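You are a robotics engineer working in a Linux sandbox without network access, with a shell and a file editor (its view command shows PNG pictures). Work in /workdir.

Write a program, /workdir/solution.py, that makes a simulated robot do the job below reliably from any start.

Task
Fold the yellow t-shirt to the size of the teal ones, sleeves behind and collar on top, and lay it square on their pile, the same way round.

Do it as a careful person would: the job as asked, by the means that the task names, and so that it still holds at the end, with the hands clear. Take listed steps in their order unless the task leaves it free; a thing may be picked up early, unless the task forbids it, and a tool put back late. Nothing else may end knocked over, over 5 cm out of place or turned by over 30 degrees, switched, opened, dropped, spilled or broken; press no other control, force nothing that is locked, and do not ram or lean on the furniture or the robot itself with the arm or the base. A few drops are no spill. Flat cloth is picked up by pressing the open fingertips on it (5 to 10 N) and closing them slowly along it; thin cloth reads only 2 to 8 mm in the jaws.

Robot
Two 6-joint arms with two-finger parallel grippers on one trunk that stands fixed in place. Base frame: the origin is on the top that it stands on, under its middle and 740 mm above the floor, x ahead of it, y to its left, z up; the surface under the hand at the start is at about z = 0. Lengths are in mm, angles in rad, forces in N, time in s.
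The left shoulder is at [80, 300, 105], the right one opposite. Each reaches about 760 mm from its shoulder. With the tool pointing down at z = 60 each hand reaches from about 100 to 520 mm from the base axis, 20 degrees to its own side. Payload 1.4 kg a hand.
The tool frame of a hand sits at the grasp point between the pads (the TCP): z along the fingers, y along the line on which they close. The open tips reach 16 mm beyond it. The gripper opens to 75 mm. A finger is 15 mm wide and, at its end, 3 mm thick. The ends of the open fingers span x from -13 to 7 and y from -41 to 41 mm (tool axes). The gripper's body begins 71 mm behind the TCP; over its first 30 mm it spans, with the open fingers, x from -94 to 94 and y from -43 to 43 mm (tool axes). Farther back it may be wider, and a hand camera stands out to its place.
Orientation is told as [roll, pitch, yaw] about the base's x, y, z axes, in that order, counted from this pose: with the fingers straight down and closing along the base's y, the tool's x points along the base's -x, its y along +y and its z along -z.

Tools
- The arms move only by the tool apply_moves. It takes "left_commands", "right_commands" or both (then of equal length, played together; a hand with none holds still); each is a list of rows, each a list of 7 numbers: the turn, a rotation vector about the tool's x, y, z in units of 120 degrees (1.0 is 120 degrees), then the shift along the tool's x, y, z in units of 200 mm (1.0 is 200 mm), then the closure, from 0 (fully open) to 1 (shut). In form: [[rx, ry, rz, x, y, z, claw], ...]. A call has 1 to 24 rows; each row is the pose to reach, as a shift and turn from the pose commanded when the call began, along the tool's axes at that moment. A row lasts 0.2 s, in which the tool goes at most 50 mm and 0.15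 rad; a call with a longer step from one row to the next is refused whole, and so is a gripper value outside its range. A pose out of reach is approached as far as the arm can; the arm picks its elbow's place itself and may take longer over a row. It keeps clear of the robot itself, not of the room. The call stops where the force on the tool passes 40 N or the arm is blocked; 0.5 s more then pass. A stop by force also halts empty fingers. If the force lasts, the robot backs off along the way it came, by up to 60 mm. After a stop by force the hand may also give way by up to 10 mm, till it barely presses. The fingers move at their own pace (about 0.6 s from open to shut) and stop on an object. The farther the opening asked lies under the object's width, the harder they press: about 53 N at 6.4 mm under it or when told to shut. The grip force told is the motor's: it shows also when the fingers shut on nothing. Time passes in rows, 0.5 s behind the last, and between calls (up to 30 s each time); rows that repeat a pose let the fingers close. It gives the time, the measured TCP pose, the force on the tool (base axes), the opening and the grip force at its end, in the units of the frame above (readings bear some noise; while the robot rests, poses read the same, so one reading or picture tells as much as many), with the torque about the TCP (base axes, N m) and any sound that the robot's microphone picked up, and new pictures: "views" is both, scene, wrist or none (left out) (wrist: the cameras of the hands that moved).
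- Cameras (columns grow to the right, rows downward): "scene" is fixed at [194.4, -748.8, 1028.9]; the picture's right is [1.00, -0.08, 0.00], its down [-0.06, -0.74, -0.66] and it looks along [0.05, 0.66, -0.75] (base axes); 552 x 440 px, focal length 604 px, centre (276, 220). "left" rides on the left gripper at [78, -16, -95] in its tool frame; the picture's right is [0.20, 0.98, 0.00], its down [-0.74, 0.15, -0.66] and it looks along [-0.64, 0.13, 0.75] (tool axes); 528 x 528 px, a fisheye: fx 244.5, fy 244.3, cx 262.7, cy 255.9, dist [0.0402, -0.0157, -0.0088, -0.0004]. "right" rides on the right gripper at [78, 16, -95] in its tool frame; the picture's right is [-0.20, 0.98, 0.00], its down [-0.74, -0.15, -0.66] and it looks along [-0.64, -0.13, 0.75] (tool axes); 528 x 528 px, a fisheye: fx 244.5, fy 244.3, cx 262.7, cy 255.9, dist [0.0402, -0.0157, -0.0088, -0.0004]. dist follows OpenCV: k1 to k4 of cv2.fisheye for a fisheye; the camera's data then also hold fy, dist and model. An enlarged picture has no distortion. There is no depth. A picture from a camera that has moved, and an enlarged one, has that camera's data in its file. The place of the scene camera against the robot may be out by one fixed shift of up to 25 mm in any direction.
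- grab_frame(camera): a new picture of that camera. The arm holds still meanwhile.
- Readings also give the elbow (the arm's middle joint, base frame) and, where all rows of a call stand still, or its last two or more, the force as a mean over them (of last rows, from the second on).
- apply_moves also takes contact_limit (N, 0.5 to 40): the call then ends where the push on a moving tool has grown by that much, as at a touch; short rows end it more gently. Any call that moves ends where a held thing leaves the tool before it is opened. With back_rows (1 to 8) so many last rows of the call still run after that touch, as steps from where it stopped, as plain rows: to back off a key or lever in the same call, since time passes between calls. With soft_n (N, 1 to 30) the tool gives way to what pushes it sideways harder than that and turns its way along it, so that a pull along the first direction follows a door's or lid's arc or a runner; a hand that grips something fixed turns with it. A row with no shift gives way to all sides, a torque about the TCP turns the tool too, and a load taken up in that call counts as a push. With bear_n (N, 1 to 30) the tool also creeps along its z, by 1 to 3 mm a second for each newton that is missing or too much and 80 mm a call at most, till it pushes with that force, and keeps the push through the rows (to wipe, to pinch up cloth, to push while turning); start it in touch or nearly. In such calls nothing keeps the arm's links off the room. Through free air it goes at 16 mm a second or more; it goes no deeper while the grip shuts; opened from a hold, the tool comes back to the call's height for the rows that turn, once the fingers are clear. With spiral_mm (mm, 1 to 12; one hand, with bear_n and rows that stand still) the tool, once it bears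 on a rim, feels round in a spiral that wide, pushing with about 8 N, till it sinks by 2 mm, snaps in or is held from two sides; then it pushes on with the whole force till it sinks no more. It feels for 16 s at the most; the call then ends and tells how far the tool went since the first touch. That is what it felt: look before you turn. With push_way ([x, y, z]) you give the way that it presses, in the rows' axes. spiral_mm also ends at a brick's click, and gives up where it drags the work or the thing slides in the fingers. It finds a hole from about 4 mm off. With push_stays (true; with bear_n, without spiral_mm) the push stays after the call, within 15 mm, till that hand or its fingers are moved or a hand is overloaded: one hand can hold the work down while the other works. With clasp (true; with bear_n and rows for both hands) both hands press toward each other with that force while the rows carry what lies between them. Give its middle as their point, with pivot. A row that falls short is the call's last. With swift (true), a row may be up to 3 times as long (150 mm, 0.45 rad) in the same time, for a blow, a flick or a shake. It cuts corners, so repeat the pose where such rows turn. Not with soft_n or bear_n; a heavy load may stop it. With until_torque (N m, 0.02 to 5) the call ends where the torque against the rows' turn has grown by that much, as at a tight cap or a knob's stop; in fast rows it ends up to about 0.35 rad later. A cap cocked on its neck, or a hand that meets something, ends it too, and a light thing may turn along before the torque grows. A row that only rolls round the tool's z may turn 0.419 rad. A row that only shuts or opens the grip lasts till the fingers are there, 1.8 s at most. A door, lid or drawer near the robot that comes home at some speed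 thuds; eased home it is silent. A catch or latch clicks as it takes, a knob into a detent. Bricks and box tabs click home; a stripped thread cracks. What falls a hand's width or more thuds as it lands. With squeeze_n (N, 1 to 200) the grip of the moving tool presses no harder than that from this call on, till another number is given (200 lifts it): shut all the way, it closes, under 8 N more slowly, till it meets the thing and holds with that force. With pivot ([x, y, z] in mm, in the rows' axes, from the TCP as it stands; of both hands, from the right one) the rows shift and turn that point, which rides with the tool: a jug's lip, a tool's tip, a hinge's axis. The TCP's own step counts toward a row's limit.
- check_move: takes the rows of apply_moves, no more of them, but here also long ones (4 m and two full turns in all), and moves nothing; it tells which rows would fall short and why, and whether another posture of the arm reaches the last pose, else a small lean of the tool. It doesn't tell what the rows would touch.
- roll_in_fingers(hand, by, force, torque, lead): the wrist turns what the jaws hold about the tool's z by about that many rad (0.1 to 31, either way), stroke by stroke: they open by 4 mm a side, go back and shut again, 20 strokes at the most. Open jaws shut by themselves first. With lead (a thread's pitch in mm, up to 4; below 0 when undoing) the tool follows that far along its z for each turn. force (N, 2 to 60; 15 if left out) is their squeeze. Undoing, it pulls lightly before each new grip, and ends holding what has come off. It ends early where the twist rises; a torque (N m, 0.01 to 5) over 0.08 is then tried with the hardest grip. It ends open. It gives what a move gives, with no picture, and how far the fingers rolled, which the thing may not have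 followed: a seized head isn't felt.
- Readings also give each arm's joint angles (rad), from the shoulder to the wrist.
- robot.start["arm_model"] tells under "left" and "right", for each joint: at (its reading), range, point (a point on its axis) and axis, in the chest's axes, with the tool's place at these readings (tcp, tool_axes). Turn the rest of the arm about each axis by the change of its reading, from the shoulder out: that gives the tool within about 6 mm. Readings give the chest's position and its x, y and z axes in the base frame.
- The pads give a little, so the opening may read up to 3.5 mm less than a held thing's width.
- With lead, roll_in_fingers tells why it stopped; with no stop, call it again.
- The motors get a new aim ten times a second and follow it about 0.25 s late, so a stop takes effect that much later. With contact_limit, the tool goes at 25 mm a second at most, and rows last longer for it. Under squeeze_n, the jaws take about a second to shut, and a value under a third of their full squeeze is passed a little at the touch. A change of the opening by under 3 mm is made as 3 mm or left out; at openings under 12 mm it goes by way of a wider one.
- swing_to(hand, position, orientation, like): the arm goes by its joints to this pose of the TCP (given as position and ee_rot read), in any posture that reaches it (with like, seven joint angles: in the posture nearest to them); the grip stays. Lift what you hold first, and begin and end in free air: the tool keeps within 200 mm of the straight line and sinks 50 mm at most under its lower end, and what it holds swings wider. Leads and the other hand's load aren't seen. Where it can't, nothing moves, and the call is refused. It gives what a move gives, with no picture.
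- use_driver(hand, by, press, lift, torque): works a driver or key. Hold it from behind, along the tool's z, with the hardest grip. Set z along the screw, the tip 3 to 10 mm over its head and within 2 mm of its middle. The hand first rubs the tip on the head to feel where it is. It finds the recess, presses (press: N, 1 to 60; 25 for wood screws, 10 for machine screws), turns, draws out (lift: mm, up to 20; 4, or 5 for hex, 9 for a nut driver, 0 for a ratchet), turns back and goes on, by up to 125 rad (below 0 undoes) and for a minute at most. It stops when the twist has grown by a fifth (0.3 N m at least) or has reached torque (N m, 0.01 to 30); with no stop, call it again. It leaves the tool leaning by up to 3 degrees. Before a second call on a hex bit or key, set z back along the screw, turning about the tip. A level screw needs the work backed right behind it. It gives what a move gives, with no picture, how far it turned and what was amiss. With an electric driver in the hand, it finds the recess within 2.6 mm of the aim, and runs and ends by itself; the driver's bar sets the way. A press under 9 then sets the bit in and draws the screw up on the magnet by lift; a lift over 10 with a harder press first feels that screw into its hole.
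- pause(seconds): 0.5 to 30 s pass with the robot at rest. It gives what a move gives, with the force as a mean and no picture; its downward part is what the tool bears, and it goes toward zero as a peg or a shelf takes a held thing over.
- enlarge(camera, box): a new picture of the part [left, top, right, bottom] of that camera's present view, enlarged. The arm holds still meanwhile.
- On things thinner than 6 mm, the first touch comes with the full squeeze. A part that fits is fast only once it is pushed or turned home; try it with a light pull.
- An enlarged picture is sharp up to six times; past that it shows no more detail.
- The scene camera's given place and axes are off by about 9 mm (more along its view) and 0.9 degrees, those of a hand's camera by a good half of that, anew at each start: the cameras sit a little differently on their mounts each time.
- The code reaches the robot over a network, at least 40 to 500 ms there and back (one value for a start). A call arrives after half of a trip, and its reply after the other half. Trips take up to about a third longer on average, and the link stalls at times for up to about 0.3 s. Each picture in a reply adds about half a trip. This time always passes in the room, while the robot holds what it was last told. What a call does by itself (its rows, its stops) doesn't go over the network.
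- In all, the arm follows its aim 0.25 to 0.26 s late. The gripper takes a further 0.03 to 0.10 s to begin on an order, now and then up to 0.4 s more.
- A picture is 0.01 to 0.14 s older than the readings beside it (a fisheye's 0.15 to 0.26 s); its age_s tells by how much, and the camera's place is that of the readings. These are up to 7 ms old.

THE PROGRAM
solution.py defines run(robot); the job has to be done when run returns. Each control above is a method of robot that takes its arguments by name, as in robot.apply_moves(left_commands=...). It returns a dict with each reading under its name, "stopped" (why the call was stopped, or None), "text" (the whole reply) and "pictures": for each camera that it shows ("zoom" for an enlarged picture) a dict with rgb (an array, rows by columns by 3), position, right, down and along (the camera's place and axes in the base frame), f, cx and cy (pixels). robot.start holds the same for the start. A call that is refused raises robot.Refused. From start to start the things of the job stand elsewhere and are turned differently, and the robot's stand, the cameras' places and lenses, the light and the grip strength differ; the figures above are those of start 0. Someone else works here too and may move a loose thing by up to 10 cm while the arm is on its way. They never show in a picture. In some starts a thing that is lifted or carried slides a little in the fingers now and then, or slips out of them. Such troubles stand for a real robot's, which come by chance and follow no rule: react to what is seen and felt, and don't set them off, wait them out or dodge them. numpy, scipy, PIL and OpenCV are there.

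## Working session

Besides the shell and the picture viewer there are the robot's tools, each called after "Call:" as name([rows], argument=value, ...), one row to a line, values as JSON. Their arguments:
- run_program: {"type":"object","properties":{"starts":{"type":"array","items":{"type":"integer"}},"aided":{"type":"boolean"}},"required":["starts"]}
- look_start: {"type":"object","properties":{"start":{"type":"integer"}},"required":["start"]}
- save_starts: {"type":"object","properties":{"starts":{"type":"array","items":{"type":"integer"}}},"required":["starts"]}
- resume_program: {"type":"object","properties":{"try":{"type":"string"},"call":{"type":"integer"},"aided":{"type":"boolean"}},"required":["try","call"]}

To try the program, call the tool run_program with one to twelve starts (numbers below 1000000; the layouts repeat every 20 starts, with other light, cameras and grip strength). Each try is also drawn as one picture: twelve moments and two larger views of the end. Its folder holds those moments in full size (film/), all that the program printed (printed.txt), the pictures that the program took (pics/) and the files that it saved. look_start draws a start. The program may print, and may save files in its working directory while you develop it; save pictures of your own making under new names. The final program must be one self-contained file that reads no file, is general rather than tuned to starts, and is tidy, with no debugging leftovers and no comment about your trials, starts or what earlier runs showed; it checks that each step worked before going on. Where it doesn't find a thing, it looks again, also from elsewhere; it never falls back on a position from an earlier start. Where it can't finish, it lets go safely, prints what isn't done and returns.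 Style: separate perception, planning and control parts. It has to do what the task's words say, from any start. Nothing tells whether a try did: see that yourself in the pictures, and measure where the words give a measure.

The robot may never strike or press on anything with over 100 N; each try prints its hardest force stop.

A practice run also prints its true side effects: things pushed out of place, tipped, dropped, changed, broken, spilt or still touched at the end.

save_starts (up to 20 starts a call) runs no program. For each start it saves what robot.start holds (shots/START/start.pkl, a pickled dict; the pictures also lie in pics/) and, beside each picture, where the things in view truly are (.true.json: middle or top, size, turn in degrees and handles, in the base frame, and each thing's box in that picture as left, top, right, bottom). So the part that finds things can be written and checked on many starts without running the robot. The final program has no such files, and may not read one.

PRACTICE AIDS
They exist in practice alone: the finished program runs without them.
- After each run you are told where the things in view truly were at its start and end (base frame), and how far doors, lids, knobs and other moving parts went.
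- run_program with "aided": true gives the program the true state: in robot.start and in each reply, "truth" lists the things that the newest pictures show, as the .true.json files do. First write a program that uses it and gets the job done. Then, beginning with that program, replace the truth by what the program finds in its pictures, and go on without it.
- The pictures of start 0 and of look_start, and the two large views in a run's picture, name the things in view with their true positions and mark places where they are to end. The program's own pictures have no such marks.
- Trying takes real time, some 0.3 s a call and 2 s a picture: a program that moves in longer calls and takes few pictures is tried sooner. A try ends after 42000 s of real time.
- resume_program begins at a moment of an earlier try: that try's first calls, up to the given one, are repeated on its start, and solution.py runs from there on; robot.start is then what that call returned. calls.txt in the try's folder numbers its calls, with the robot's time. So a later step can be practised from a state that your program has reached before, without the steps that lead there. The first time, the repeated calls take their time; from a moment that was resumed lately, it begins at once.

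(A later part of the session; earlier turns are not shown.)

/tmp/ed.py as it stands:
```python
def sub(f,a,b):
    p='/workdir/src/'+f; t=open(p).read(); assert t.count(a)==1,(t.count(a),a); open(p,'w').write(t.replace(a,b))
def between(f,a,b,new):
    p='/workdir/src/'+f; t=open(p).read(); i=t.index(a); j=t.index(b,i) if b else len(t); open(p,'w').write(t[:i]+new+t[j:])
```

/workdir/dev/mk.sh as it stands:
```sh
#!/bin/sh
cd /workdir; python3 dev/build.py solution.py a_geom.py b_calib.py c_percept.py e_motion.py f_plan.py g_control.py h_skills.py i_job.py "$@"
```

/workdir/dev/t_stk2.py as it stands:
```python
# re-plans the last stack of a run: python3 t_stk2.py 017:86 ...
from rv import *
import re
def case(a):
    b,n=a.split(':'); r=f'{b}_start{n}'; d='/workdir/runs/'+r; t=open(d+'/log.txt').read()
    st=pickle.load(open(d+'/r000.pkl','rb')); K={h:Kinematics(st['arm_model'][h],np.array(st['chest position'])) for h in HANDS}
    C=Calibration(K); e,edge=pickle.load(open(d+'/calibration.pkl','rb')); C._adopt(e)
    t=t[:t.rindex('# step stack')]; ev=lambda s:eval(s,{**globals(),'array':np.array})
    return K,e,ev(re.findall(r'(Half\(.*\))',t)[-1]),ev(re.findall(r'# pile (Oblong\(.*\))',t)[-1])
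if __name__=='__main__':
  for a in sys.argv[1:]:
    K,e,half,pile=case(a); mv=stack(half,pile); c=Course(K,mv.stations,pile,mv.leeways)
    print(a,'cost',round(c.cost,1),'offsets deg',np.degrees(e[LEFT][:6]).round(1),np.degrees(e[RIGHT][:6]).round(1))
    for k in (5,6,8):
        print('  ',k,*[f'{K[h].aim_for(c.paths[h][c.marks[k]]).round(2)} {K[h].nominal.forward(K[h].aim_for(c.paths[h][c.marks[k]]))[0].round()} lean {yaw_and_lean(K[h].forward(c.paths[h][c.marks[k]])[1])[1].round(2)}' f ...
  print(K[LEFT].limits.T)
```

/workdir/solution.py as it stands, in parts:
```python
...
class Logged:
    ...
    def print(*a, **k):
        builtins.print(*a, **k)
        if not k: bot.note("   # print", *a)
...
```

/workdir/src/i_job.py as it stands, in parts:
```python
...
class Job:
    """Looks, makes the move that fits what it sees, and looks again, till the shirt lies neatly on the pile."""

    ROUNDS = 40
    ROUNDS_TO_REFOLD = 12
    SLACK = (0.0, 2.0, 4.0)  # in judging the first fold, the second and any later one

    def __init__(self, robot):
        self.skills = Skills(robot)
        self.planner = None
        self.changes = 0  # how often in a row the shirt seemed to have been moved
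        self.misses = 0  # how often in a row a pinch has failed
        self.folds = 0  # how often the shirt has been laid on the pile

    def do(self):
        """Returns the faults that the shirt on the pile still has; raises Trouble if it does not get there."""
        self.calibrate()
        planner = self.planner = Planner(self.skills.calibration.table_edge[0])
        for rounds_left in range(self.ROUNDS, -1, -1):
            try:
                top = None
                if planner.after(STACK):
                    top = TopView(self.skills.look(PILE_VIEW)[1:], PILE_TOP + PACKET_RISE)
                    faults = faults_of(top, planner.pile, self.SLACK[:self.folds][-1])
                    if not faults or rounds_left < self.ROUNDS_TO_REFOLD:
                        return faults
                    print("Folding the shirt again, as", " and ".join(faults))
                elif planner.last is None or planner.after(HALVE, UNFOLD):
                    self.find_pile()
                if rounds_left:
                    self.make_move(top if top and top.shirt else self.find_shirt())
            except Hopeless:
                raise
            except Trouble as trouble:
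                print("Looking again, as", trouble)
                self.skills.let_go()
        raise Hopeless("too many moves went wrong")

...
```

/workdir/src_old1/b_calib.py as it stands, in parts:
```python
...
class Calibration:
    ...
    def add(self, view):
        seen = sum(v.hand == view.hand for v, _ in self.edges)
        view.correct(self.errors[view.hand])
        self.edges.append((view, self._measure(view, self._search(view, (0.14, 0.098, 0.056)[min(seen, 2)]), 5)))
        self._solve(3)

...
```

View /tmp/v.png

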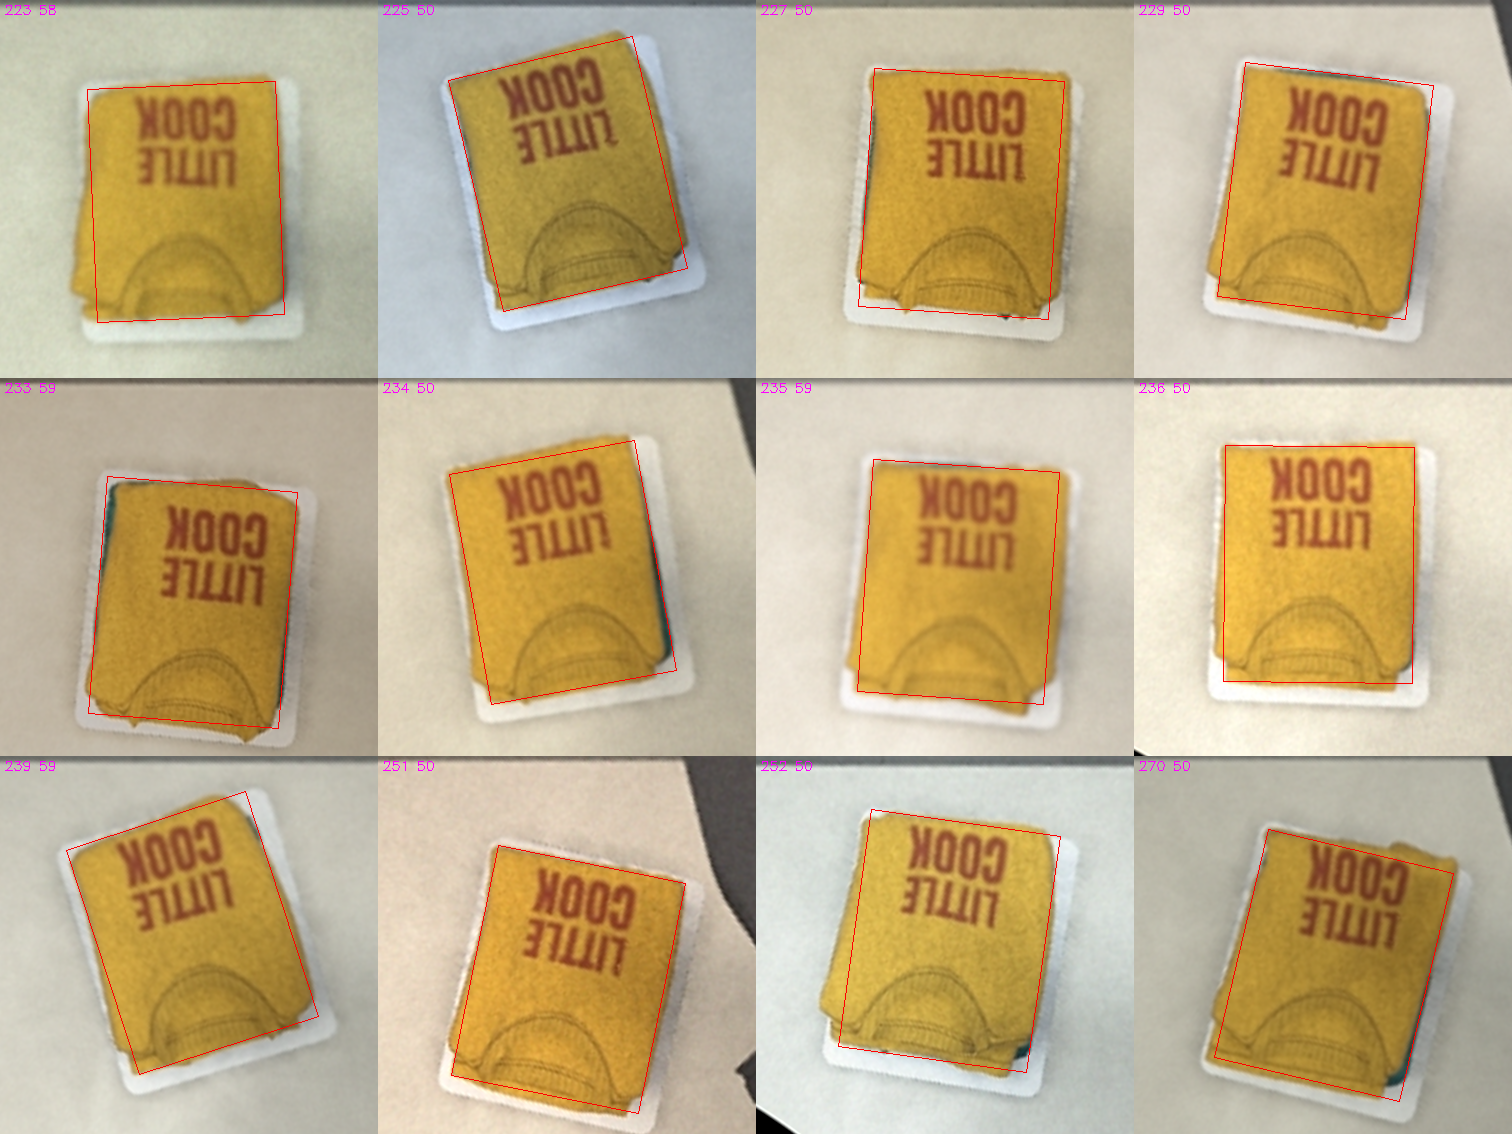

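```bash
cd /workdir; cp -r src src_old11; cat src/a_geom.py
```

```text
"""Folds a crumpled t-shirt with two arms and lays it on a pile of folded ones.

Lengths are in mm, angles in rad, in the robot's base frame; the table top is z = 0.
"""
import copy
import itertools
import math
from contextlib import suppress
from dataclasses import dataclass, replace
from functools import cached_property

import cv2
import numpy as np
from scipy.ndimage import gaussian_filter1d, map_coordinates, minimum_filter1d
from scipy.optimize import least_squares
from scipy.spatial.transform import Rotation

LEFT, RIGHT = HANDS = ("left", "right")
DOWN = np.diag([-1.0, 1.0, -1.0])
UP = np.array([0.0, 0.0, 1.0])
FINGER_TIP = np.array([0.0, 0.0, 16.0])
CAMERA_SPOT = np.array([78.0, 0.0, -95.0])
JOINTS = [0, 1, 3, 4, 5, 6]
FULL_OPENING = 75.0


class Trouble(Exception):
    """A step did not work out; the text says which."""


class OutOfReach(Trouble):
    """The arms cannot do what was planned."""


class Hopeless(Trouble):
    """Trying again would not help."""


# --------------------------------------------------------------------------------------
# Geometry
# --------------------------------------------------------------------------------------

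def wrap(angle):
    return (angle + math.pi) % (2 * math.pi) - math.pi


def unit(v):
    v = np.asarray(v, float)
    return v / (np.linalg.norm(v, axis=-1, keepdims=True) + 1e-12)


def heading(v):
    return np.arctan2(v[1], v[0])


def direction(angle):
    return np.array([np.cos(angle), np.sin(angle)])


def across(v):
    """The plane vector turned a quarter turn counter-clockwise."""
    v = np.asarray(v, float)
    return np.stack([-v[..., 1], v[..., 0]], -1)


def at_height(p, z):
    return np.array([p[0], p[1], z], float)


def about(axis, angle):
    """Rotation about the coordinate axis 0, 1 or 2."""
    c, s = math.cos(angle), math.sin(angle)
    i, j = (axis + 1) % 3, (axis + 2) % 3
    R = np.eye(3)
    R[i, i], R[i, j], R[j, i], R[j, j] = c, -s, s, c
    return R


def turned(rotvec):
    return Rotation.from_rotvec(rotvec).as_matrix()


def to_rpy(R):
    return Rotation.from_matrix(R @ DOWN).as_euler("xyz")


def attitude(yaw, lean):
    """Tool axes: turned by yaw about the vertical, then leaned so the fingers point along the plane vector lean."""
    yaw, lean = np.asarray(yaw, float), np.asarray(lean, float)
    shape = np.broadcast_shapes(yaw.shape, lean.shape[:-1])
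    yaw, lean = np.broadcast_to(yaw, shape).ravel(), np.broadcast_to(lean, shape + (2,)).reshape(-1, 2)
    zero = np.zeros_like(yaw)
    R = turned(np.c_[lean[:, 1], -lean[:, 0], zero]) @ turned(np.c_[zero, zero, yaw]) @ DOWN
    return R.reshape(shape + (3, 3))


def yaw_and_lean(R):
    lean = unit(R[:2, 2]) * math.acos(np.clip(-R[2, 2], -1, 1))
    upright = turned([-lean[1], lean[0], 0.0]) @ R @ DOWN
    return heading(upright[:2, 0]), lean


class Kinematics:
    """Closed-form model of one arm, with its measures taken from the robot's own arm model.

    As built it is the model behind the readings; amended with calibrated errors it tells where the arm truly is."""

    JOINT_STIFFNESS = np.array([80.0, 80.0, 80.0, 10.0, 10.0, 10.0])  # N m / rad
    FLEX = np.radians([0.0, -0.18, 0.27, 0.68, 0.18, 0.72])  # unread bending for each N m of the arm's weight
    SLACK = np.radians([0.0, 0.5, -0.58, 0.64, 0.12, 0.0])  # unread play, taken up by that weight
    SHOULDER_SETBACK = 8.8

    def __init__(self, model, chest):
        points = np.array(model["point"])[JOINTS] + chest
        at = np.array(model["at"])[JOINTS]
        tool = np.array(model["tool_axes"]).T
        self.limits = np.array(model["range"])[JOINTS]
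        self.side = -math.copysign(1.0, model["axis"][0][2])
        self.foot, self.tilt = at_height(points[0], 0.0), np.eye(3)
        self.shoulder_r = np.linalg.norm(points[1, :2] - points[0, :2])
        self.shoulder_z = points[1, 2]
        self.upper = np.linalg.norm(points[2] - points[1])
        fore = points[3] - points[2]
        self.fore = np.linalg.norm(fore)
        self.fore_bend = math.atan2(np.linalg.norm(fore[:2]), fore[2]) - at[1] - at[2]
        self.neck = (points[4] - points[3]) @ tool[:, 2]
        self.hand = tool.T @ (np.array(model["tcp"]) + chest - points[3] - self.neck * tool[:, 2])
        self.hand[1] = 0.0
        self.offset = np.zeros(6)  # true joint angles less their readings
        self.nominal = copy.copy(self)

    def amend(self, errors):
        """errors: six joint offsets, the foot's shift, and its tilt about x and y."""
        self.offset = errors[:6]
        self.foot = self.nominal.foot + errors[6:9]
        self.tilt = about(0, errors[9]) @ about(1, errors[10])
        self.shoulder_r = self.nominal.shoulder_r - self.SHOULDER_SETBACK

    @property
    def base(self):
        return self.foot[:2]

    def chain(self, q):
        """Shoulder, elbow, forearm's end, wrist centre, TCP and the tool's axes."""
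        turn = self.tilt @ about(2, -self.side * q[0])
        out, up = turn[:, 0], turn[:, 2]
        shoulder = self.foot + self.shoulder_z * up + self.shoulder_r * out
        elbow = shoulder + self.upper * (math.sin(q[1]) * out + math.cos(q[1]) * up)
        slope = q[1] + q[2] + self.fore_bend
        knuckle = elbow + self.fore * (math.sin(slope) * out + math.cos(slope) * up)
        frame = turn @ about(1, q[1] + q[2] + q[3] - math.pi)
        wrist = knuckle - self.neck * frame[:, 2]
        R = frame @ about(0, self.side * (q[4] - math.pi / 2)) @ about(2, self.side * q[5]) @ DOWN
        return shoulder, elbow, knuckle, wrist, wrist + R @ self.hand, R

    def forward(self, q):
        return self.chain(q)[4:]

    def tip(self, q):
        p, R = self.forward(q)
        return p + R @ FINGER_TIP

    def sag(self, q):
        """How far the arm's own weight turns each joint without its reading showing it."""
        def energy(angles):
            _, elbow, knuckle, wrist, _, R = self.nominal.chain(angles)
            return 9.81e-3 * (0.95 * elbow + 0.45 * knuckle + 1.2 * wrist + R @ (7.0, 0.0, 56.0))[2]

        level = energy(q)
        torque = np.array([level - energy(q + 1e-4 * e) for e in np.eye(6)]) / 1e-4
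        return self.FLEX * torque + self.SLACK * np.tanh(torque / 0.1)

    def true_angles(self, readings):
        return readings + self.offset + self.sag(readings)

    def aim_for(self, q):
        """The readings, within the joints' ranges, at which the arm truly has these angles."""
        return np.clip(q - self.offset - self.sag(q - self.offset), *(self.limits + (0.015, -0.015)).T)

    def inverse(self, p, R):
        """Joint angles for any array of TCP poses; the elbow stays straight where the pose is too far."""
        w = (np.asarray(p) - R @ self.hand - self.foot) @ self.tilt
        azimuth = np.arctan2(w[..., 1], w[..., 0])
        c, s = np.cos(azimuth)[..., None], np.sin(azimuth)[..., None]
        M = self.tilt.T @ R @ DOWN
        out, side = c * M[..., 0, :] + s * M[..., 1, :], c * M[..., 1, :] - s * M[..., 0, :]
        tilt = np.arcsin(np.clip(-side[..., 2], -1, 1))
        pitch = np.arctan2(out[..., 2], M[..., 2, 2])
        pitch = np.where(pitch > 1.5, pitch - 2 * math.pi, pitch)
        roll = np.arctan2(side[..., 0], side[..., 1])
        r = np.hypot(w[..., 0], w[..., 1]) + self.neck * np.sin(pitch) - self.shoulder_r
        z = w[..., 2] + self.neck * np.cos(pitch) - self.shoulder_z
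        cosine = (r * r + z * z - self.upper ** 2 - self.fore ** 2) / (2 * self.upper * self.fore)
        bend = np.arccos(np.clip(cosine, -1, 1))
        lift = np.arctan2(r, z) - np.arctan2(self.fore * np.sin(bend), self.upper + self.fore * np.cos(bend))
        elbow = bend - self.fore_bend
        return np.stack([-self.side * azimuth, lift, elbow, pitch + math.pi - lift - elbow,
                         self.side * tilt + math.pi / 2, self.side * roll], -1)

    def reach(self, tip, R):
        """Joint angles that put the fingertips there, and how far that is from being easy to reach (0: it is)."""
        p = np.asarray(tip) - R @ FINGER_TIP
        q = self.inverse(p, R)
        low, high = self.limits[:, 0] + 0.06, self.limits[:, 1] - 0.06
        low[1], low[2], high[2] = -0.85, 0.55, 2.7
        read = q - self.offset
        strain = (np.maximum(low - read, 0) + np.maximum(read - high, 0)).sum(-1)
        stretch = np.linalg.norm(p - R @ self.hand - self.foot - self.shoulder_z * UP, axis=-1)
        strain += np.maximum(stretch - self.upper - self.fore - self.neck, 0) / 100
        camera = p + R @ CAMERA_SPOT
        strain += np.maximum(38 - camera[..., 2], 0) / 100
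        return q, strain

    def give(self, q, force):
        """The joints' deflection under a force at the fingertips."""
        tip = self.tip(q)
        jacobian = np.array([self.tip(q + 1e-4 * e) - tip for e in np.eye(6)]) / 1e-4 / 1000
        return jacobian @ force / self.JOINT_STIFFNESS

    def azimuth(self, p):
        return heading((np.asarray(p)[..., :2] - self.base).T)
```

```bash
cd /workdir; cat src/b_calib.py
```

```text
# --------------------------------------------------------------------------------------
# Perception: cameras and their calibration
# --------------------------------------------------------------------------------------

SHUT_HAND_OUTLINE = [[(265, 222), (175, 345), (112, 378), (115, 450), (160, 480), (160, 528), (325, 528),
                      (330, 480), (405, 450), (405, 410), (355, 400), (345, 345)]]
OPEN_HAND_OUTLINE = [[(188, 208), (40, 335), (100, 420), (165, 415), (195, 212)],
                     [(335, 232), (310, 400), (410, 430), (450, 390), (435, 340)],
                     [(95, 390), (450, 385), (410, 470), (325, 490), (325, 528), (160, 528), (110, 460)]]


class View:
    """One picture of a hand's fisheye camera, with the camera's pose."""

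    def __init__(self, reply, hand, kinematics):
        picture = reply["pictures"][hand]
        self.hand, self.kinematics = hand, kinematics
        self.rgb = np.ascontiguousarray(picture["rgb"])
        self.grey = cv2.GaussianBlur(self.rgb.astype(np.float32).mean(2), (0, 0), 0.7)
        self.focal = np.array([picture["f"], picture["fy"]])
        self.centre = np.array([picture["cx"], picture["cy"]])
        self.distortion = np.r_[np.asarray(picture["dist"])[::-1], 1.0]
        self.opening = reply[hand + "_gripper_width"]
        self.hidden = self._hidden()
        self.position = np.array(picture["position"], float)
        self.axes = Rotation.from_matrix(np.array([picture[k] for k in ("right", "down", "along")]).T).as_matrix()
        self.q = np.array(reply[hand + "_joint angles"])[JOINTS]
        self.sag = kinematics.sag(self.q)
        tcp, tool = kinematics.nominal.forward(self.q)
        self.mount = tool.T @ (self.position - tcp), tool.T @ self.axes

    def _hidden(self):
        """Pixels behind the camera's own hand or outside the lens's circle."""
        rows, cols = self.grey.shape
        mask = np.zeros((rows, cols), np.uint8)
        for outline in SHUT_HAND_OUTLINE if self.opening < 10 else OPEN_HAND_OUTLINE:
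            cv2.fillPoly(mask, [np.array(outline)], 1)
        mask = cv2.dilate(mask if self.hand == LEFT else mask[:, ::-1].copy(), np.ones((29, 29)))
        v, u = np.mgrid[:rows, :cols]
        mask[np.hypot(u - self.centre[0], v - self.centre[1]) > 1.08 * self.focal[0]] = 1
        mask[:3] = mask[-3:] = mask[:, :3] = mask[:, -3:] = 1
        return mask

    def correct(self, mount_error):
        """Sets the camera's pose from the amended arm model and the shift and turn of its mount."""
        self.tcp, self.tool = self.kinematics.forward(self.q + self.kinematics.offset + self.sag)
        self.position = self.tcp + self.tool @ (self.mount[0] + mount_error[:3])
        self.axes = self.tool @ self.mount[1] @ turned(mount_error[3:])

    def project(self, points, axes=None):
        v = (np.asarray(points, float) - self.position) @ (self.axes if axes is None else axes)
        r = np.hypot(v[..., 0], v[..., 1]) + 1e-9
        theta = np.minimum(np.arctan2(r, v[..., 2]), 1.4)
        return v[..., :2] * (theta * np.polyval(self.distortion, theta ** 2) / r)[..., None] * self.focal + self.centre


def sample(image, pixels, order=1):
    return map_coordinates(image, [pixels[..., 1], pixels[..., 0]], order=order, mode="nearest")


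def softened(gaps, scale):
    """Residuals whose squares grow only linearly beyond the scale, so that outliers count less."""
    return gaps / (1 + (gaps / scale) ** 2) ** 0.25


class Calibration:
    """Finds each arm's errors and its camera's mount from the arms' foot plates,
    the straightness of the table's front edge and the hand's own fingertips."""

    # For each arm: joint offsets, the foot's shift and tilt, the camera mount's shift and turn.
    USUAL = np.r_[np.radians([0.0, 2.35, -1.28, -0.95, 0.0, 0.0]), 4.0, 0.0, 1.0, 0.0, -0.017, np.zeros(6)]
    SPREAD = np.r_[np.radians([0.6, 0.6, 0.5, 2.5, 1.5, 1.8]), 10.0, 2.0, 2.0, 0.004, 0.008,
                   5.0, 4.0, 5.0, 0.007, 0.007, 0.007]
    WOBBLE = np.array([0.5, 0.5, 0.5, 0.0015, 0.0015, 0.0015])  # of a camera's pose from one posture to the next
    PIXEL_NOISE = 0.25
    PLATE = (35.0, 100.0)  # half the depth and half the width of a foot plate
    TIP_CORNER = (3.7, 2.6, 16.0)  # a fingertip's visible corner: tool x, y beyond the jaw's face, z

    def __init__(self, kinematics):
        self.kinematics = kinematics
        self.table_edge = None  # x at y = 0, and slant
        self.edges, self.tips = {}, []
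        self._adopt({hand: self.USUAL for hand in HANDS})
        deep, wide = self.PLATE
        marks = []
        for arm, s in itertools.product(kinematics.values(), (1, -1)):
            x, y = arm.nominal.base
            marks += [(x + deep, y + s * k, 1, 0) for k in np.linspace(46, wide - 12, 6)]
            marks += [(x - deep, y + s * k, -1, 0) for k in np.linspace(62, wide - 12, 3)]
            marks += [(x + k, y + s * wide, 0, s) for k in np.linspace(11 - deep, deep - 11, 7)]
        self.plate_marks = np.array(marks)

    def _adopt(self, errors):
        self.errors = errors
        for hand in HANDS:
            self.kinematics[hand].amend(errors[hand][:11])

    def _place(self, view):
        view.correct(self.errors[view.hand][11:])

    def _marks(self, edge):
        """Points on the landmarks' edges, the way to their brighter side, and which are the plates'."""
        y = np.arange(-660.0, 661.0, 40.0)
        marks = np.vstack([self.plate_marks, np.c_[edge[0] + edge[1] * y, y, -np.ones_like(y), 0 * y]])
        zero = np.zeros(len(marks))
        return np.c_[marks[:, :2], zero], np.c_[marks[:, 2:], zero], np.arange(len(marks)) < len(self.plate_marks)

    @staticmethod
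    def _normals(view, points, bright, axes):
        pixels = view.project(points, axes)
        normals = unit(across(view.project(points + np.cross(bright, UP), axes) - pixels))
        towards = np.sum(normals * (view.project(points + bright, axes) - pixels), -1, keepdims=True)
        return pixels, normals * np.sign(towards)

    def _search(self, view, span):
        """The camera's axes, turned by up to span, under which the landmarks best meet the picture's edges."""
        blurred = cv2.GaussianBlur(view.grey, (0, 0), 2.0)
        slope = np.dstack([cv2.Sobel(blurred, cv2.CV_32F, 1, 0), cv2.Sobel(blurred, cv2.CV_32F, 0, 1)])
        slope[view.hidden > 0] = 0

        def scores(edge, plates, candidates):
            points, bright, is_plate = self._marks(edge)
            points, bright = points[is_plate == plates], bright[is_plate == plates]
            normals = self._normals(view, points, bright, view.axes)[1]
            pixels = np.clip(view.project(points, candidates).round().astype(int), 0, len(slope) - 1)
            return np.clip((slope[pixels[..., 1], pixels[..., 0]] * normals).sum(-1), -20, 70).sum(-1)

        steps = np.arange(-span, span + 1e-6, 0.014)
        candidates = turned(np.array(list(itertools.product(steps, repeat=3)))) @ view.axes
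        known = self.table_edge is not None
        edges = [self.table_edge] if known else [np.array([x, 0.0]) for x in np.arange(350.0, 760.0, 6.0)]
        on_plates = scores(edges[0], True, candidates)
        best = np.argsort(-on_plates)[:len(candidates) if known else 300]
        total = np.array([on_plates[best] + scores(edge, False, candidates[best]) for edge in edges])
        i, j = np.unravel_index(total.argmax(), total.shape)
        self.table_edge = edges[i]
        return candidates[best[j]]

    def _measure(self, view, axes, span):
        """For each landmark in sight: its index, the pixel of the edge found near it and that edge's normal."""
        points, bright, _ = self._marks(self.table_edge)
        pixels, normals = self._normals(view, points, bright, axes)
        steps = np.arange(-span - 1.0, span + 1.01, 0.5)
        lines = pixels[:, None] + steps[:, None] * normals[:, None]
        profile = sample(view.grey, lines)
        rise = profile[:, 4:] - profile[:, :-4]
        peak, row = rise.argmax(1), np.arange(len(points))
        inner = np.clip(peak, 1, rise.shape[1] - 2)
        a, b, c = (rise[row, inner + k] for k in (-1, 0, 1))
        shift = steps[2:-2][inner] + 0.25 * (a - c) / np.minimum(a - 2 * b + c, -1e-6)
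        good = (peak == inner) & (b > 14) & ~sample(view.hidden, lines, 0).any(1)
        good &= np.linalg.norm(points - view.position, axis=1) < 950
        return row[good], (pixels + shift[:, None] * normals)[good], normals[good]

    def _tip_corners(self, view):
        x, beyond, z = self.TIP_CORNER
        return view.tcp + np.array([[x, s * (view.opening / 2 + beyond), z] for s in (1, -1)]) @ view.tool.T

    def add_fingertips(self, view):
        """Uses the open fingertips, where they stand out dark against the table."""
        self._place(view)
        brightness = cv2.GaussianBlur(view.rgb.max(2).astype(np.float32), (0, 0), 0.7)
        for k, pixel in enumerate(view.project(self._tip_corners(view))):
            u, v = pixel.astype(int) - 24
            window = brightness[v:v + 68, u:u + 49]
            dark, light = np.percentile(window, [2, 60])
            labels = cv2.connectedComponents((window < (dark + light) / 2).astype(np.uint8))[1]
            rows, cols = np.nonzero((labels == np.bincount(labels[-1], labels[-1] > 0).argmax()) & (labels > 0))
            if light - dark > 40 and len(rows) and rows.min() > 1:
                self.tips.append((view, k, np.array([u + cols[rows <= rows.min() + 2].mean(), v + rows.min()])))

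    @staticmethod
    def _gaps(view, points, found):
        index, pixels, normals = found
        return np.sum((view.project(points[index]) - pixels) * normals, 1)

    def _align(self, view, spans, freedom):
        """Moves the camera alone till the landmarks fit.

        Returns the edges that fit then, and weights for their gaps that allow for the camera's wobble."""
        points, position, axes = self._marks(self.table_edge)[0], view.position, view.axes

        def gaps(x):
            move = x * self.WOBBLE
            view.position, view.axes = position + move[:3], turned(move[3:]) @ axes
            return self._gaps(view, points, found)

        def residuals(x):
            return np.r_[x / freedom, softened(gaps(x), max(span / 4, 1))]

        x = np.zeros(6)
        for span in spans:
            found = self._measure(view, view.axes, span)
            x = least_squares(residuals, x, max_nfev=6).x
            misfit = gaps(x)
        found = [part[np.abs(misfit) < 0.7] for part in found]
        wobble = np.array([gaps(x + e) for e in np.eye(6)]) - gaps(x)
        noise = wobble.T @ wobble + self.PIXEL_NOISE ** 2 * np.eye(wobble.shape[1])
        return found, np.linalg.inv(np.linalg.cholesky(noise))

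    def _solve(self):
        scale = np.r_[self.SPREAD, self.SPREAD, 100.0, 0.002]
        prior = np.r_[self.USUAL, self.USUAL, self.table_edge[0], 0.0]

        def residuals(x):
            values = prior + x * scale
            self._adopt(dict(zip(HANDS, values[:-2].reshape(2, -1))))
            self.table_edge = values[-2:]
            points = self._marks(self.table_edge)[0]
            for view in {*self.edges, *(tip[0] for tip in self.tips)}:
                self._place(view)
            gaps = [weights @ self._gaps(view, points, found) for view, (found, weights) in self.edges.items()]
            gaps += [view.project(self._tip_corners(view)[k]) - pixel for view, k, pixel in self.tips]
            return np.r_[x, softened(np.concatenate(gaps), 2.0)]

        start = (np.r_[self.errors[LEFT], self.errors[RIGHT], self.table_edge] - prior) / scale
        residuals(least_squares(residuals, start, max_nfev=5).x)

    def solve(self, wide_views, other_views):
        """Returns the share of the views that agree with the solution. The wide views need no good first guess."""
        for k, view in enumerate(wide_views):
            self._place(view)
            found = self._measure(view, self._search(view, 0.14 if k < 2 else 0.098), 5)
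            self.edges[view] = found, np.eye(len(found[0]))
            self._solve()
        for view in wide_views + other_views:
            fits = []
            for search in (False, True):
                self._place(view)
                if search:
                    view.axes = self._search(view, 0.056)
                fits.append(self._align(view, (12, 8, 5, 3), 30))
            self.edges[view] = max(fits, key=lambda fit: len(fit[1]))
        self._solve()
        for view in self.edges:
            self.edges[view] = self._align(view, (5, 3), 10)
        self._solve()
        points = self._marks(self.table_edge)[0]
        return np.mean([len(found[0]) > 10 and np.median(np.abs(self._gaps(view, points, found))) < 1.2
                        for view, (found, _) in self.edges.items()])

    def view(self, reply, hand):
        """A calibrated view, trimmed on the landmarks that it shows."""
        view = View(reply, hand, self.kinematics[hand])
        self._place(view)
        self._align(view, (4, 3), 0.5)
        return view
```

```bash
cd /workdir/dev; cat t_stk5.py; python3 t_stk3.py | grep -E "^021" | cut -c1-170; for n in 223 252 227 225; do awk '/# step stack/{c++} c==1' ../runs/021_start$n/log.txt | head -13 | grep -E "# at|# step" | cut -c1-130; done
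```

```text
from t_stk2 import *
import inspect
src=open('/workdir/src/e_motion.py').read()
src=src.replace("yield Hold(swerve, high, hover, give, path, cost, hulls, read)","H=Hold(swerve, high, hover, give, path, cost, hulls, read); H.tag=(round(swerve,1),slant,twist,round(float(np.abs(roll+twist*aloft-held).max()),2)); yield H")
import t_stk2; exec(src,t_stk2.__dict__); Course=t_stk2.Course
if __name__=='__main__':
  for a in sys.argv[1:]:
    K,e,half,pile=case(a); mv=stack(half,pile); c=Course(K,mv.stations,pile,mv.leeways); l,r=c.holds[LEFT],c.holds[RIGHT]
    g=[gap_between(x,y) for x,y in zip(l.read_hulls[1:],r.read_hulls[1:])]; k=int(np.argmin(g))
    t=open('/workdir/runs/%s_start%s/log.txt'%tuple(a.split(':'))).read(); lg=re.findall(r'# step stack (cost \S+ gap \S+)',t)[-1]
    print(a,f'L{int(a[4:])%20} cost {c.cost:.1f} gap {gap_between(l.hulls,r.hulls):.0f}/{min(g):.0f} at {np.interp((k-3)*3,c.marks,np.arange(len(c.marks))):.1f}',l.tag,r.tag,f'{l.cost:.1f} {r.cost:.1f} | log',lg)
021:270 L10 h -13 c[ 302. -190.] 3.5  0.45 hem  13 | fold far/near  -12   -1 far [ 1. -6.] near [-2.  6.] print  -7   2 | err L [2. 8.] 8 R [-3. -2.] 3
021:251 L11 h -12 c[ 289. -181.] 2.0  0.30 hem   5 | fold far/near   -1    1 far [2. 1.] near [-0.  5.] print   1   0 | err L [2. 5.] 5 R [-2.  2.] 2
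021:252 L12 h  -8 c[ 324. -184.] 5.6  0.00 hem  10 | fold far/near   -3    2 far [-1.  1.] near [ 4. 17.] print  -6  -3 | err L [7. 6.] 4 R [-4. -1.] 4
021:229 L9  h  -7 c[ 319. -182.] 1.3  0.30 hem   5 | fold far/near    5    5 far [-3. -2.] near [-3.  7.] print   9   2 | err L [2. 8.] 5 R [-4.  1.] 2
021:233 L13 h  -5 c[ 288. -183.] 1.6  0.30 hem  -1 | fold far/near   -0    4 far [ 1. -3.] near [-10.  -1.] print   9  18 | err L [2. 7.] 5 R [-0.  1.] -1
021:227 L7  h  -4 c[ 316. -194.] 1.3  0.30 hem  -5 | fold far/near   -6    1 far [7. 7.] near [-3. -0.] print  -3  10 | err L [3. 8.] 7 R [-2.  2.] 1
021:235 L15 h  -4 c[ 307. -192.] 1.3  0.30 hem   0 | fold far/near   -1    4 far [7. 6.] near [-0.  6.] print   1   5 | err L [7. 5.] 5 R [-4.  2.] 2
021:236 L16 h  -1 c[ 323. -176.] 1.3  0.30 hem   3 | fold far/near   -4    3 far [ 2. -1.] near [0. 6.] print  -1   2 | err L [3. 5.] 5 R [-3. -0.] 2
021:223 L3  h   2 c[ 309. -177.] 1.2  0.15 hem   4 | fold far/near   -3    1 far [ 1. -0.] near [ 2. 15.] print   1   4 | err L [4. 7.] 5 R [-2. -1.] 4
021:234 L14 h  10 c[ 315. -176.] 1.1  0.15 hem  -0 | fold far/near   -7   -3 far [-4. -9.] near [0. 6.] print   2   1 | err L [1. 5.] 6 R [-1. -2.] 3
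021:225 L5  h  13 c[ 333. -181.] 1.3  0.45 hem   6 | fold far/near   -6    1 far [3. 3.] near [-5.  2.] print  -3   3 | err L [3. 4.] 7 R [-4. -1.] 2
021:239 L19 h  18 c[ 331. -183.] 1.1  0.15 hem   5 | fold far/near   -3    4 far [-4.  2.] near [-2.  8.] print  -1   4 | err L [0. 7.] 5 R [-4. -2.] 2
   # step stack cost 1.2 gap 39/37 l [222. 112.] swerve 0.15 r [387.  49.] swerve 0.00
   # at l tip [223. 110.  52.] err [ 1. -2.  3.] w 48.4 r tip [385.  48.  53.] err [-2. -1.  4.] w 47.5
   # at l tip [224. 109.   7.] err [ 17. -20.  19.] w 5.4 r tip [385.  49.   7.] err [ 9.  9. 27.] w 7.7
   # at l tip [302. 188. 323.] err [ 0. -4.  3.] w 4.5 r tip [357.  34. 318.] err [-2.  6. -3.] w 4.5
   # at l tip [379. -85. 363.] err [-12.  -1.   1.] w 2.3 r tip [220. -91. 359.] err [ 3. -0. -3.] w 4.3
   # at l tip [ 392. -270.  225.] err [-7.  0.  0.] w 2.2 r tip [ 228. -277.  225.] err [3. 1. 1.] w 4.3
   # at l tip [393. -99.  72.] err [-4. -7.  5.] w 2.2 r tip [ 226. -114.   70.] err [2. 1. 4.] w 4.3
   # step stack cost 5.6 gap 29/26 l [214. 114.] swerve 0.00 r [380.  54.] swerve 0.00
   # at l tip [215. 113.  48.] err [ 1. -2. -1.] w 47.9 r tip [377.  55.  48.] err [-3.  0. -1.] w 47.6
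   # at l tip [217. 114.   6.] err [ 17. -19.  18.] w 5.0 r tip [378.  54.   7.] err [13. 10. 29.] w 7.6
   # at l tip [302. 188. 324.] err [ 1. -5.  2.] w 4.2 r tip [354.  34. 321.] err [-5.  7. -2.] w 4.8
   # at l tip [ 411. -114.  363.] err [-14.  -5.   0.] w 3.9 r tip [256. -89. 361.] err [ 5. -5. -2.] w 4.5
   # at l tip [ 387. -295.  228.] err [-11.  -2.   1.] w 3.9 r tip [ 230. -269.  229.] err [ 5. -0.  1.] w 4.2
   # at l tip [ 422. -122.   70.] err [-8. -5.  4.] w 3.6 r tip [ 259. -106.   70.] err [4. 0. 4.] w 4.2
   # step stack cost 1.3 gap 44/50 l [205. 119.] swerve 0.30 r [370.  49.] swerve 0.00
   # at l tip [202. 116.  52.] err [-2. -3.  3.] w 47.9 r tip [373.  52.  49.] err [ 3.  3. -0.] w 47.9
   # at l tip [205. 110.   6.] err [ 14. -23.  15.] w 7.2 r tip [371.  50.   8.] err [ 9. 10. 26.] w 8.7
   # at l tip [304. 192. 322.] err [ 3. -2. -0.] w 6.1 r tip [357.  29. 320.] err [-1.  4. -2.] w 4.6
   # at l tip [ 399. -114.  359.] err [-9. -2. -4.] w 4.2 r tip [ 233. -101.  360.] err [ 3. -1. -3.] w 4.6
   # at l tip [ 390. -299.  225.] err [-6. -0. -2.] w 4.2 r tip [ 219. -285.  230.] err [2. 1. 3.] w 4.6
   # at l tip [ 410. -126.   73.] err [-4. -8.  7.] w 4.2 r tip [ 236. -123.   67.] err [ 2. -2.  1.] w 4.6
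   # step stack cost 1.3 gap 37/37 l [212. 116.] swerve 0.45 r [378.  51.] swerve -0.00
   # at l tip [213. 116.  51.] err [ 0. -0.  2.] w 47.8 r tip [379.  51.  48.] err [ 1. -0. -2.] w 47.8
   # at l tip [214. 109.   6.] err [ 14. -19.  14.] w 6.2 r tip [377.  47.   8.] err [ 7.  6. 26.] w 8.4
   # at l tip [301. 192. 321.] err [-0. -2. -1.] w 3.2 r tip [357.  30. 319.] err [-2.  4. -3.] w 4.6
   # at l tip [391. -76. 364.] err [-8. -1.  1.] w 3.2 r tip [ 232. -113.  361.] err [ 5.  3. -2.] w 4.3
   # at l tip [ 435. -255.  224.] err [-7.  0. -3.] w 3.2 r tip [ 273. -296.  228.] err [3. 1. 1.] w 4.3
   # at l tip [404. -84.  73.] err [-2. -5.  7.] w 3.0 r tip [ 241. -133.   68.] err [4. 2. 2.] w 4.3
```

```bash
cd /workdir; cat > /tmp/e3.py <<'EOF'
exec(open('/tmp/ed.py').read())
sub('i_job.py','''    SLACK = (0.0, 2.0, 4.0)  # in judging the first fold, the second and any later one
''','''    SLACK = 2.0  # granted in judging the second fold, and once more for any later one
''')
sub('i_job.py','self.SLACK[:self.folds][-1])','self.SLACK * min(self.folds - 1, 2))')
EOF
python3 /tmp/e3.py; dev/mk.sh; cat dev/build.py; wc solution.py; awk 'length>120' solution.py | wc -l; grep -nE "print\(|open\(|pickle|truth|import " solution.py; python3 -m pyflakes solution.py 2>&1 | head; grep -niE "start [0-9]|trial|layout|run [0-9]|earlier (run|try|start)|todo|debug" solution.py; python3 - <<'EOF'
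import ast,re
s=open('/workdir/solution.py').read(); t=ast.parse(s)
names=set()
for n in ast.walk(t):
    if isinstance(n,(ast.FunctionDef,ast.ClassDef)): names.add(n.name)
for n in ast.walk(t):
    if isinstance(n,(ast.Module,ast.ClassDef)):
        for b in n.body:
            if isinstance(b,ast.Assign):
                for x in b.targets:
                    names|={y.id for y in ast.walk(x) if isinstance(y,ast.Name)}
print('used once:',[n for n in names if len(re.findall(r'\b'+n+r'\b',s))<2])
EOF
```

```text
"""python3 build.py out files... : concatenates source parts"""
import sys,os
out=sys.argv[1]; os.chdir('/workdir')
open(out,'w').write(''.join(open(f if os.path.exists(f) else 'src/'+f).read() for f in sys.argv[2:]))
 1668 10218 84043 solution.py
0
5:import copy
6:import itertools
7:import math
8:from contextlib import suppress
9:from dataclasses import dataclass, replace
10:from functools import cached_property
12:import cv2
13:import numpy as np
14:from scipy.ndimage import gaussian_filter1d, map_coordinates, minimum_filter1d
15:from scipy.optimize import least_squares
16:from scipy.spatial.transform import Rotation
1593:                    print("Folding the shirt again, as", " and ".join(faults))
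1601:                print("Looking again, as", trouble)
1666:        print(f"Not done: the shirt is not folded on the pile, as {trouble}.")
1668:        print(f"Not done: the shirt is on the pile, but {' and '.join(faults)}." if faults else "Done.")
python3.13: No module named pyflakes
used once: []
```

```bash
cd /workdir; python3 - <<'EOF'
import dis,builtins,types
src=open('solution.py').read(); code=compile(src,'solution.py','exec'); g={}; exec(code,g)
def walk(c):
    for i in dis.get_instructions(c):
        if i.opname=='LOAD_GLOBAL' and i.argval not in g and not hasattr(builtins,i.argval): print('undefined',i.argval,c.co_name)
    for k in c.co_consts:
        if isinstance(k,types.CodeType): walk(k)
walk(code); print('ok', callable(g['run']))
EOF
cp solution.py dev/final_candidate1.py; md5sum solution.py
```

```text
ok True
c8bec4f51fe78dd3489116542236f0d2  solution.py
```

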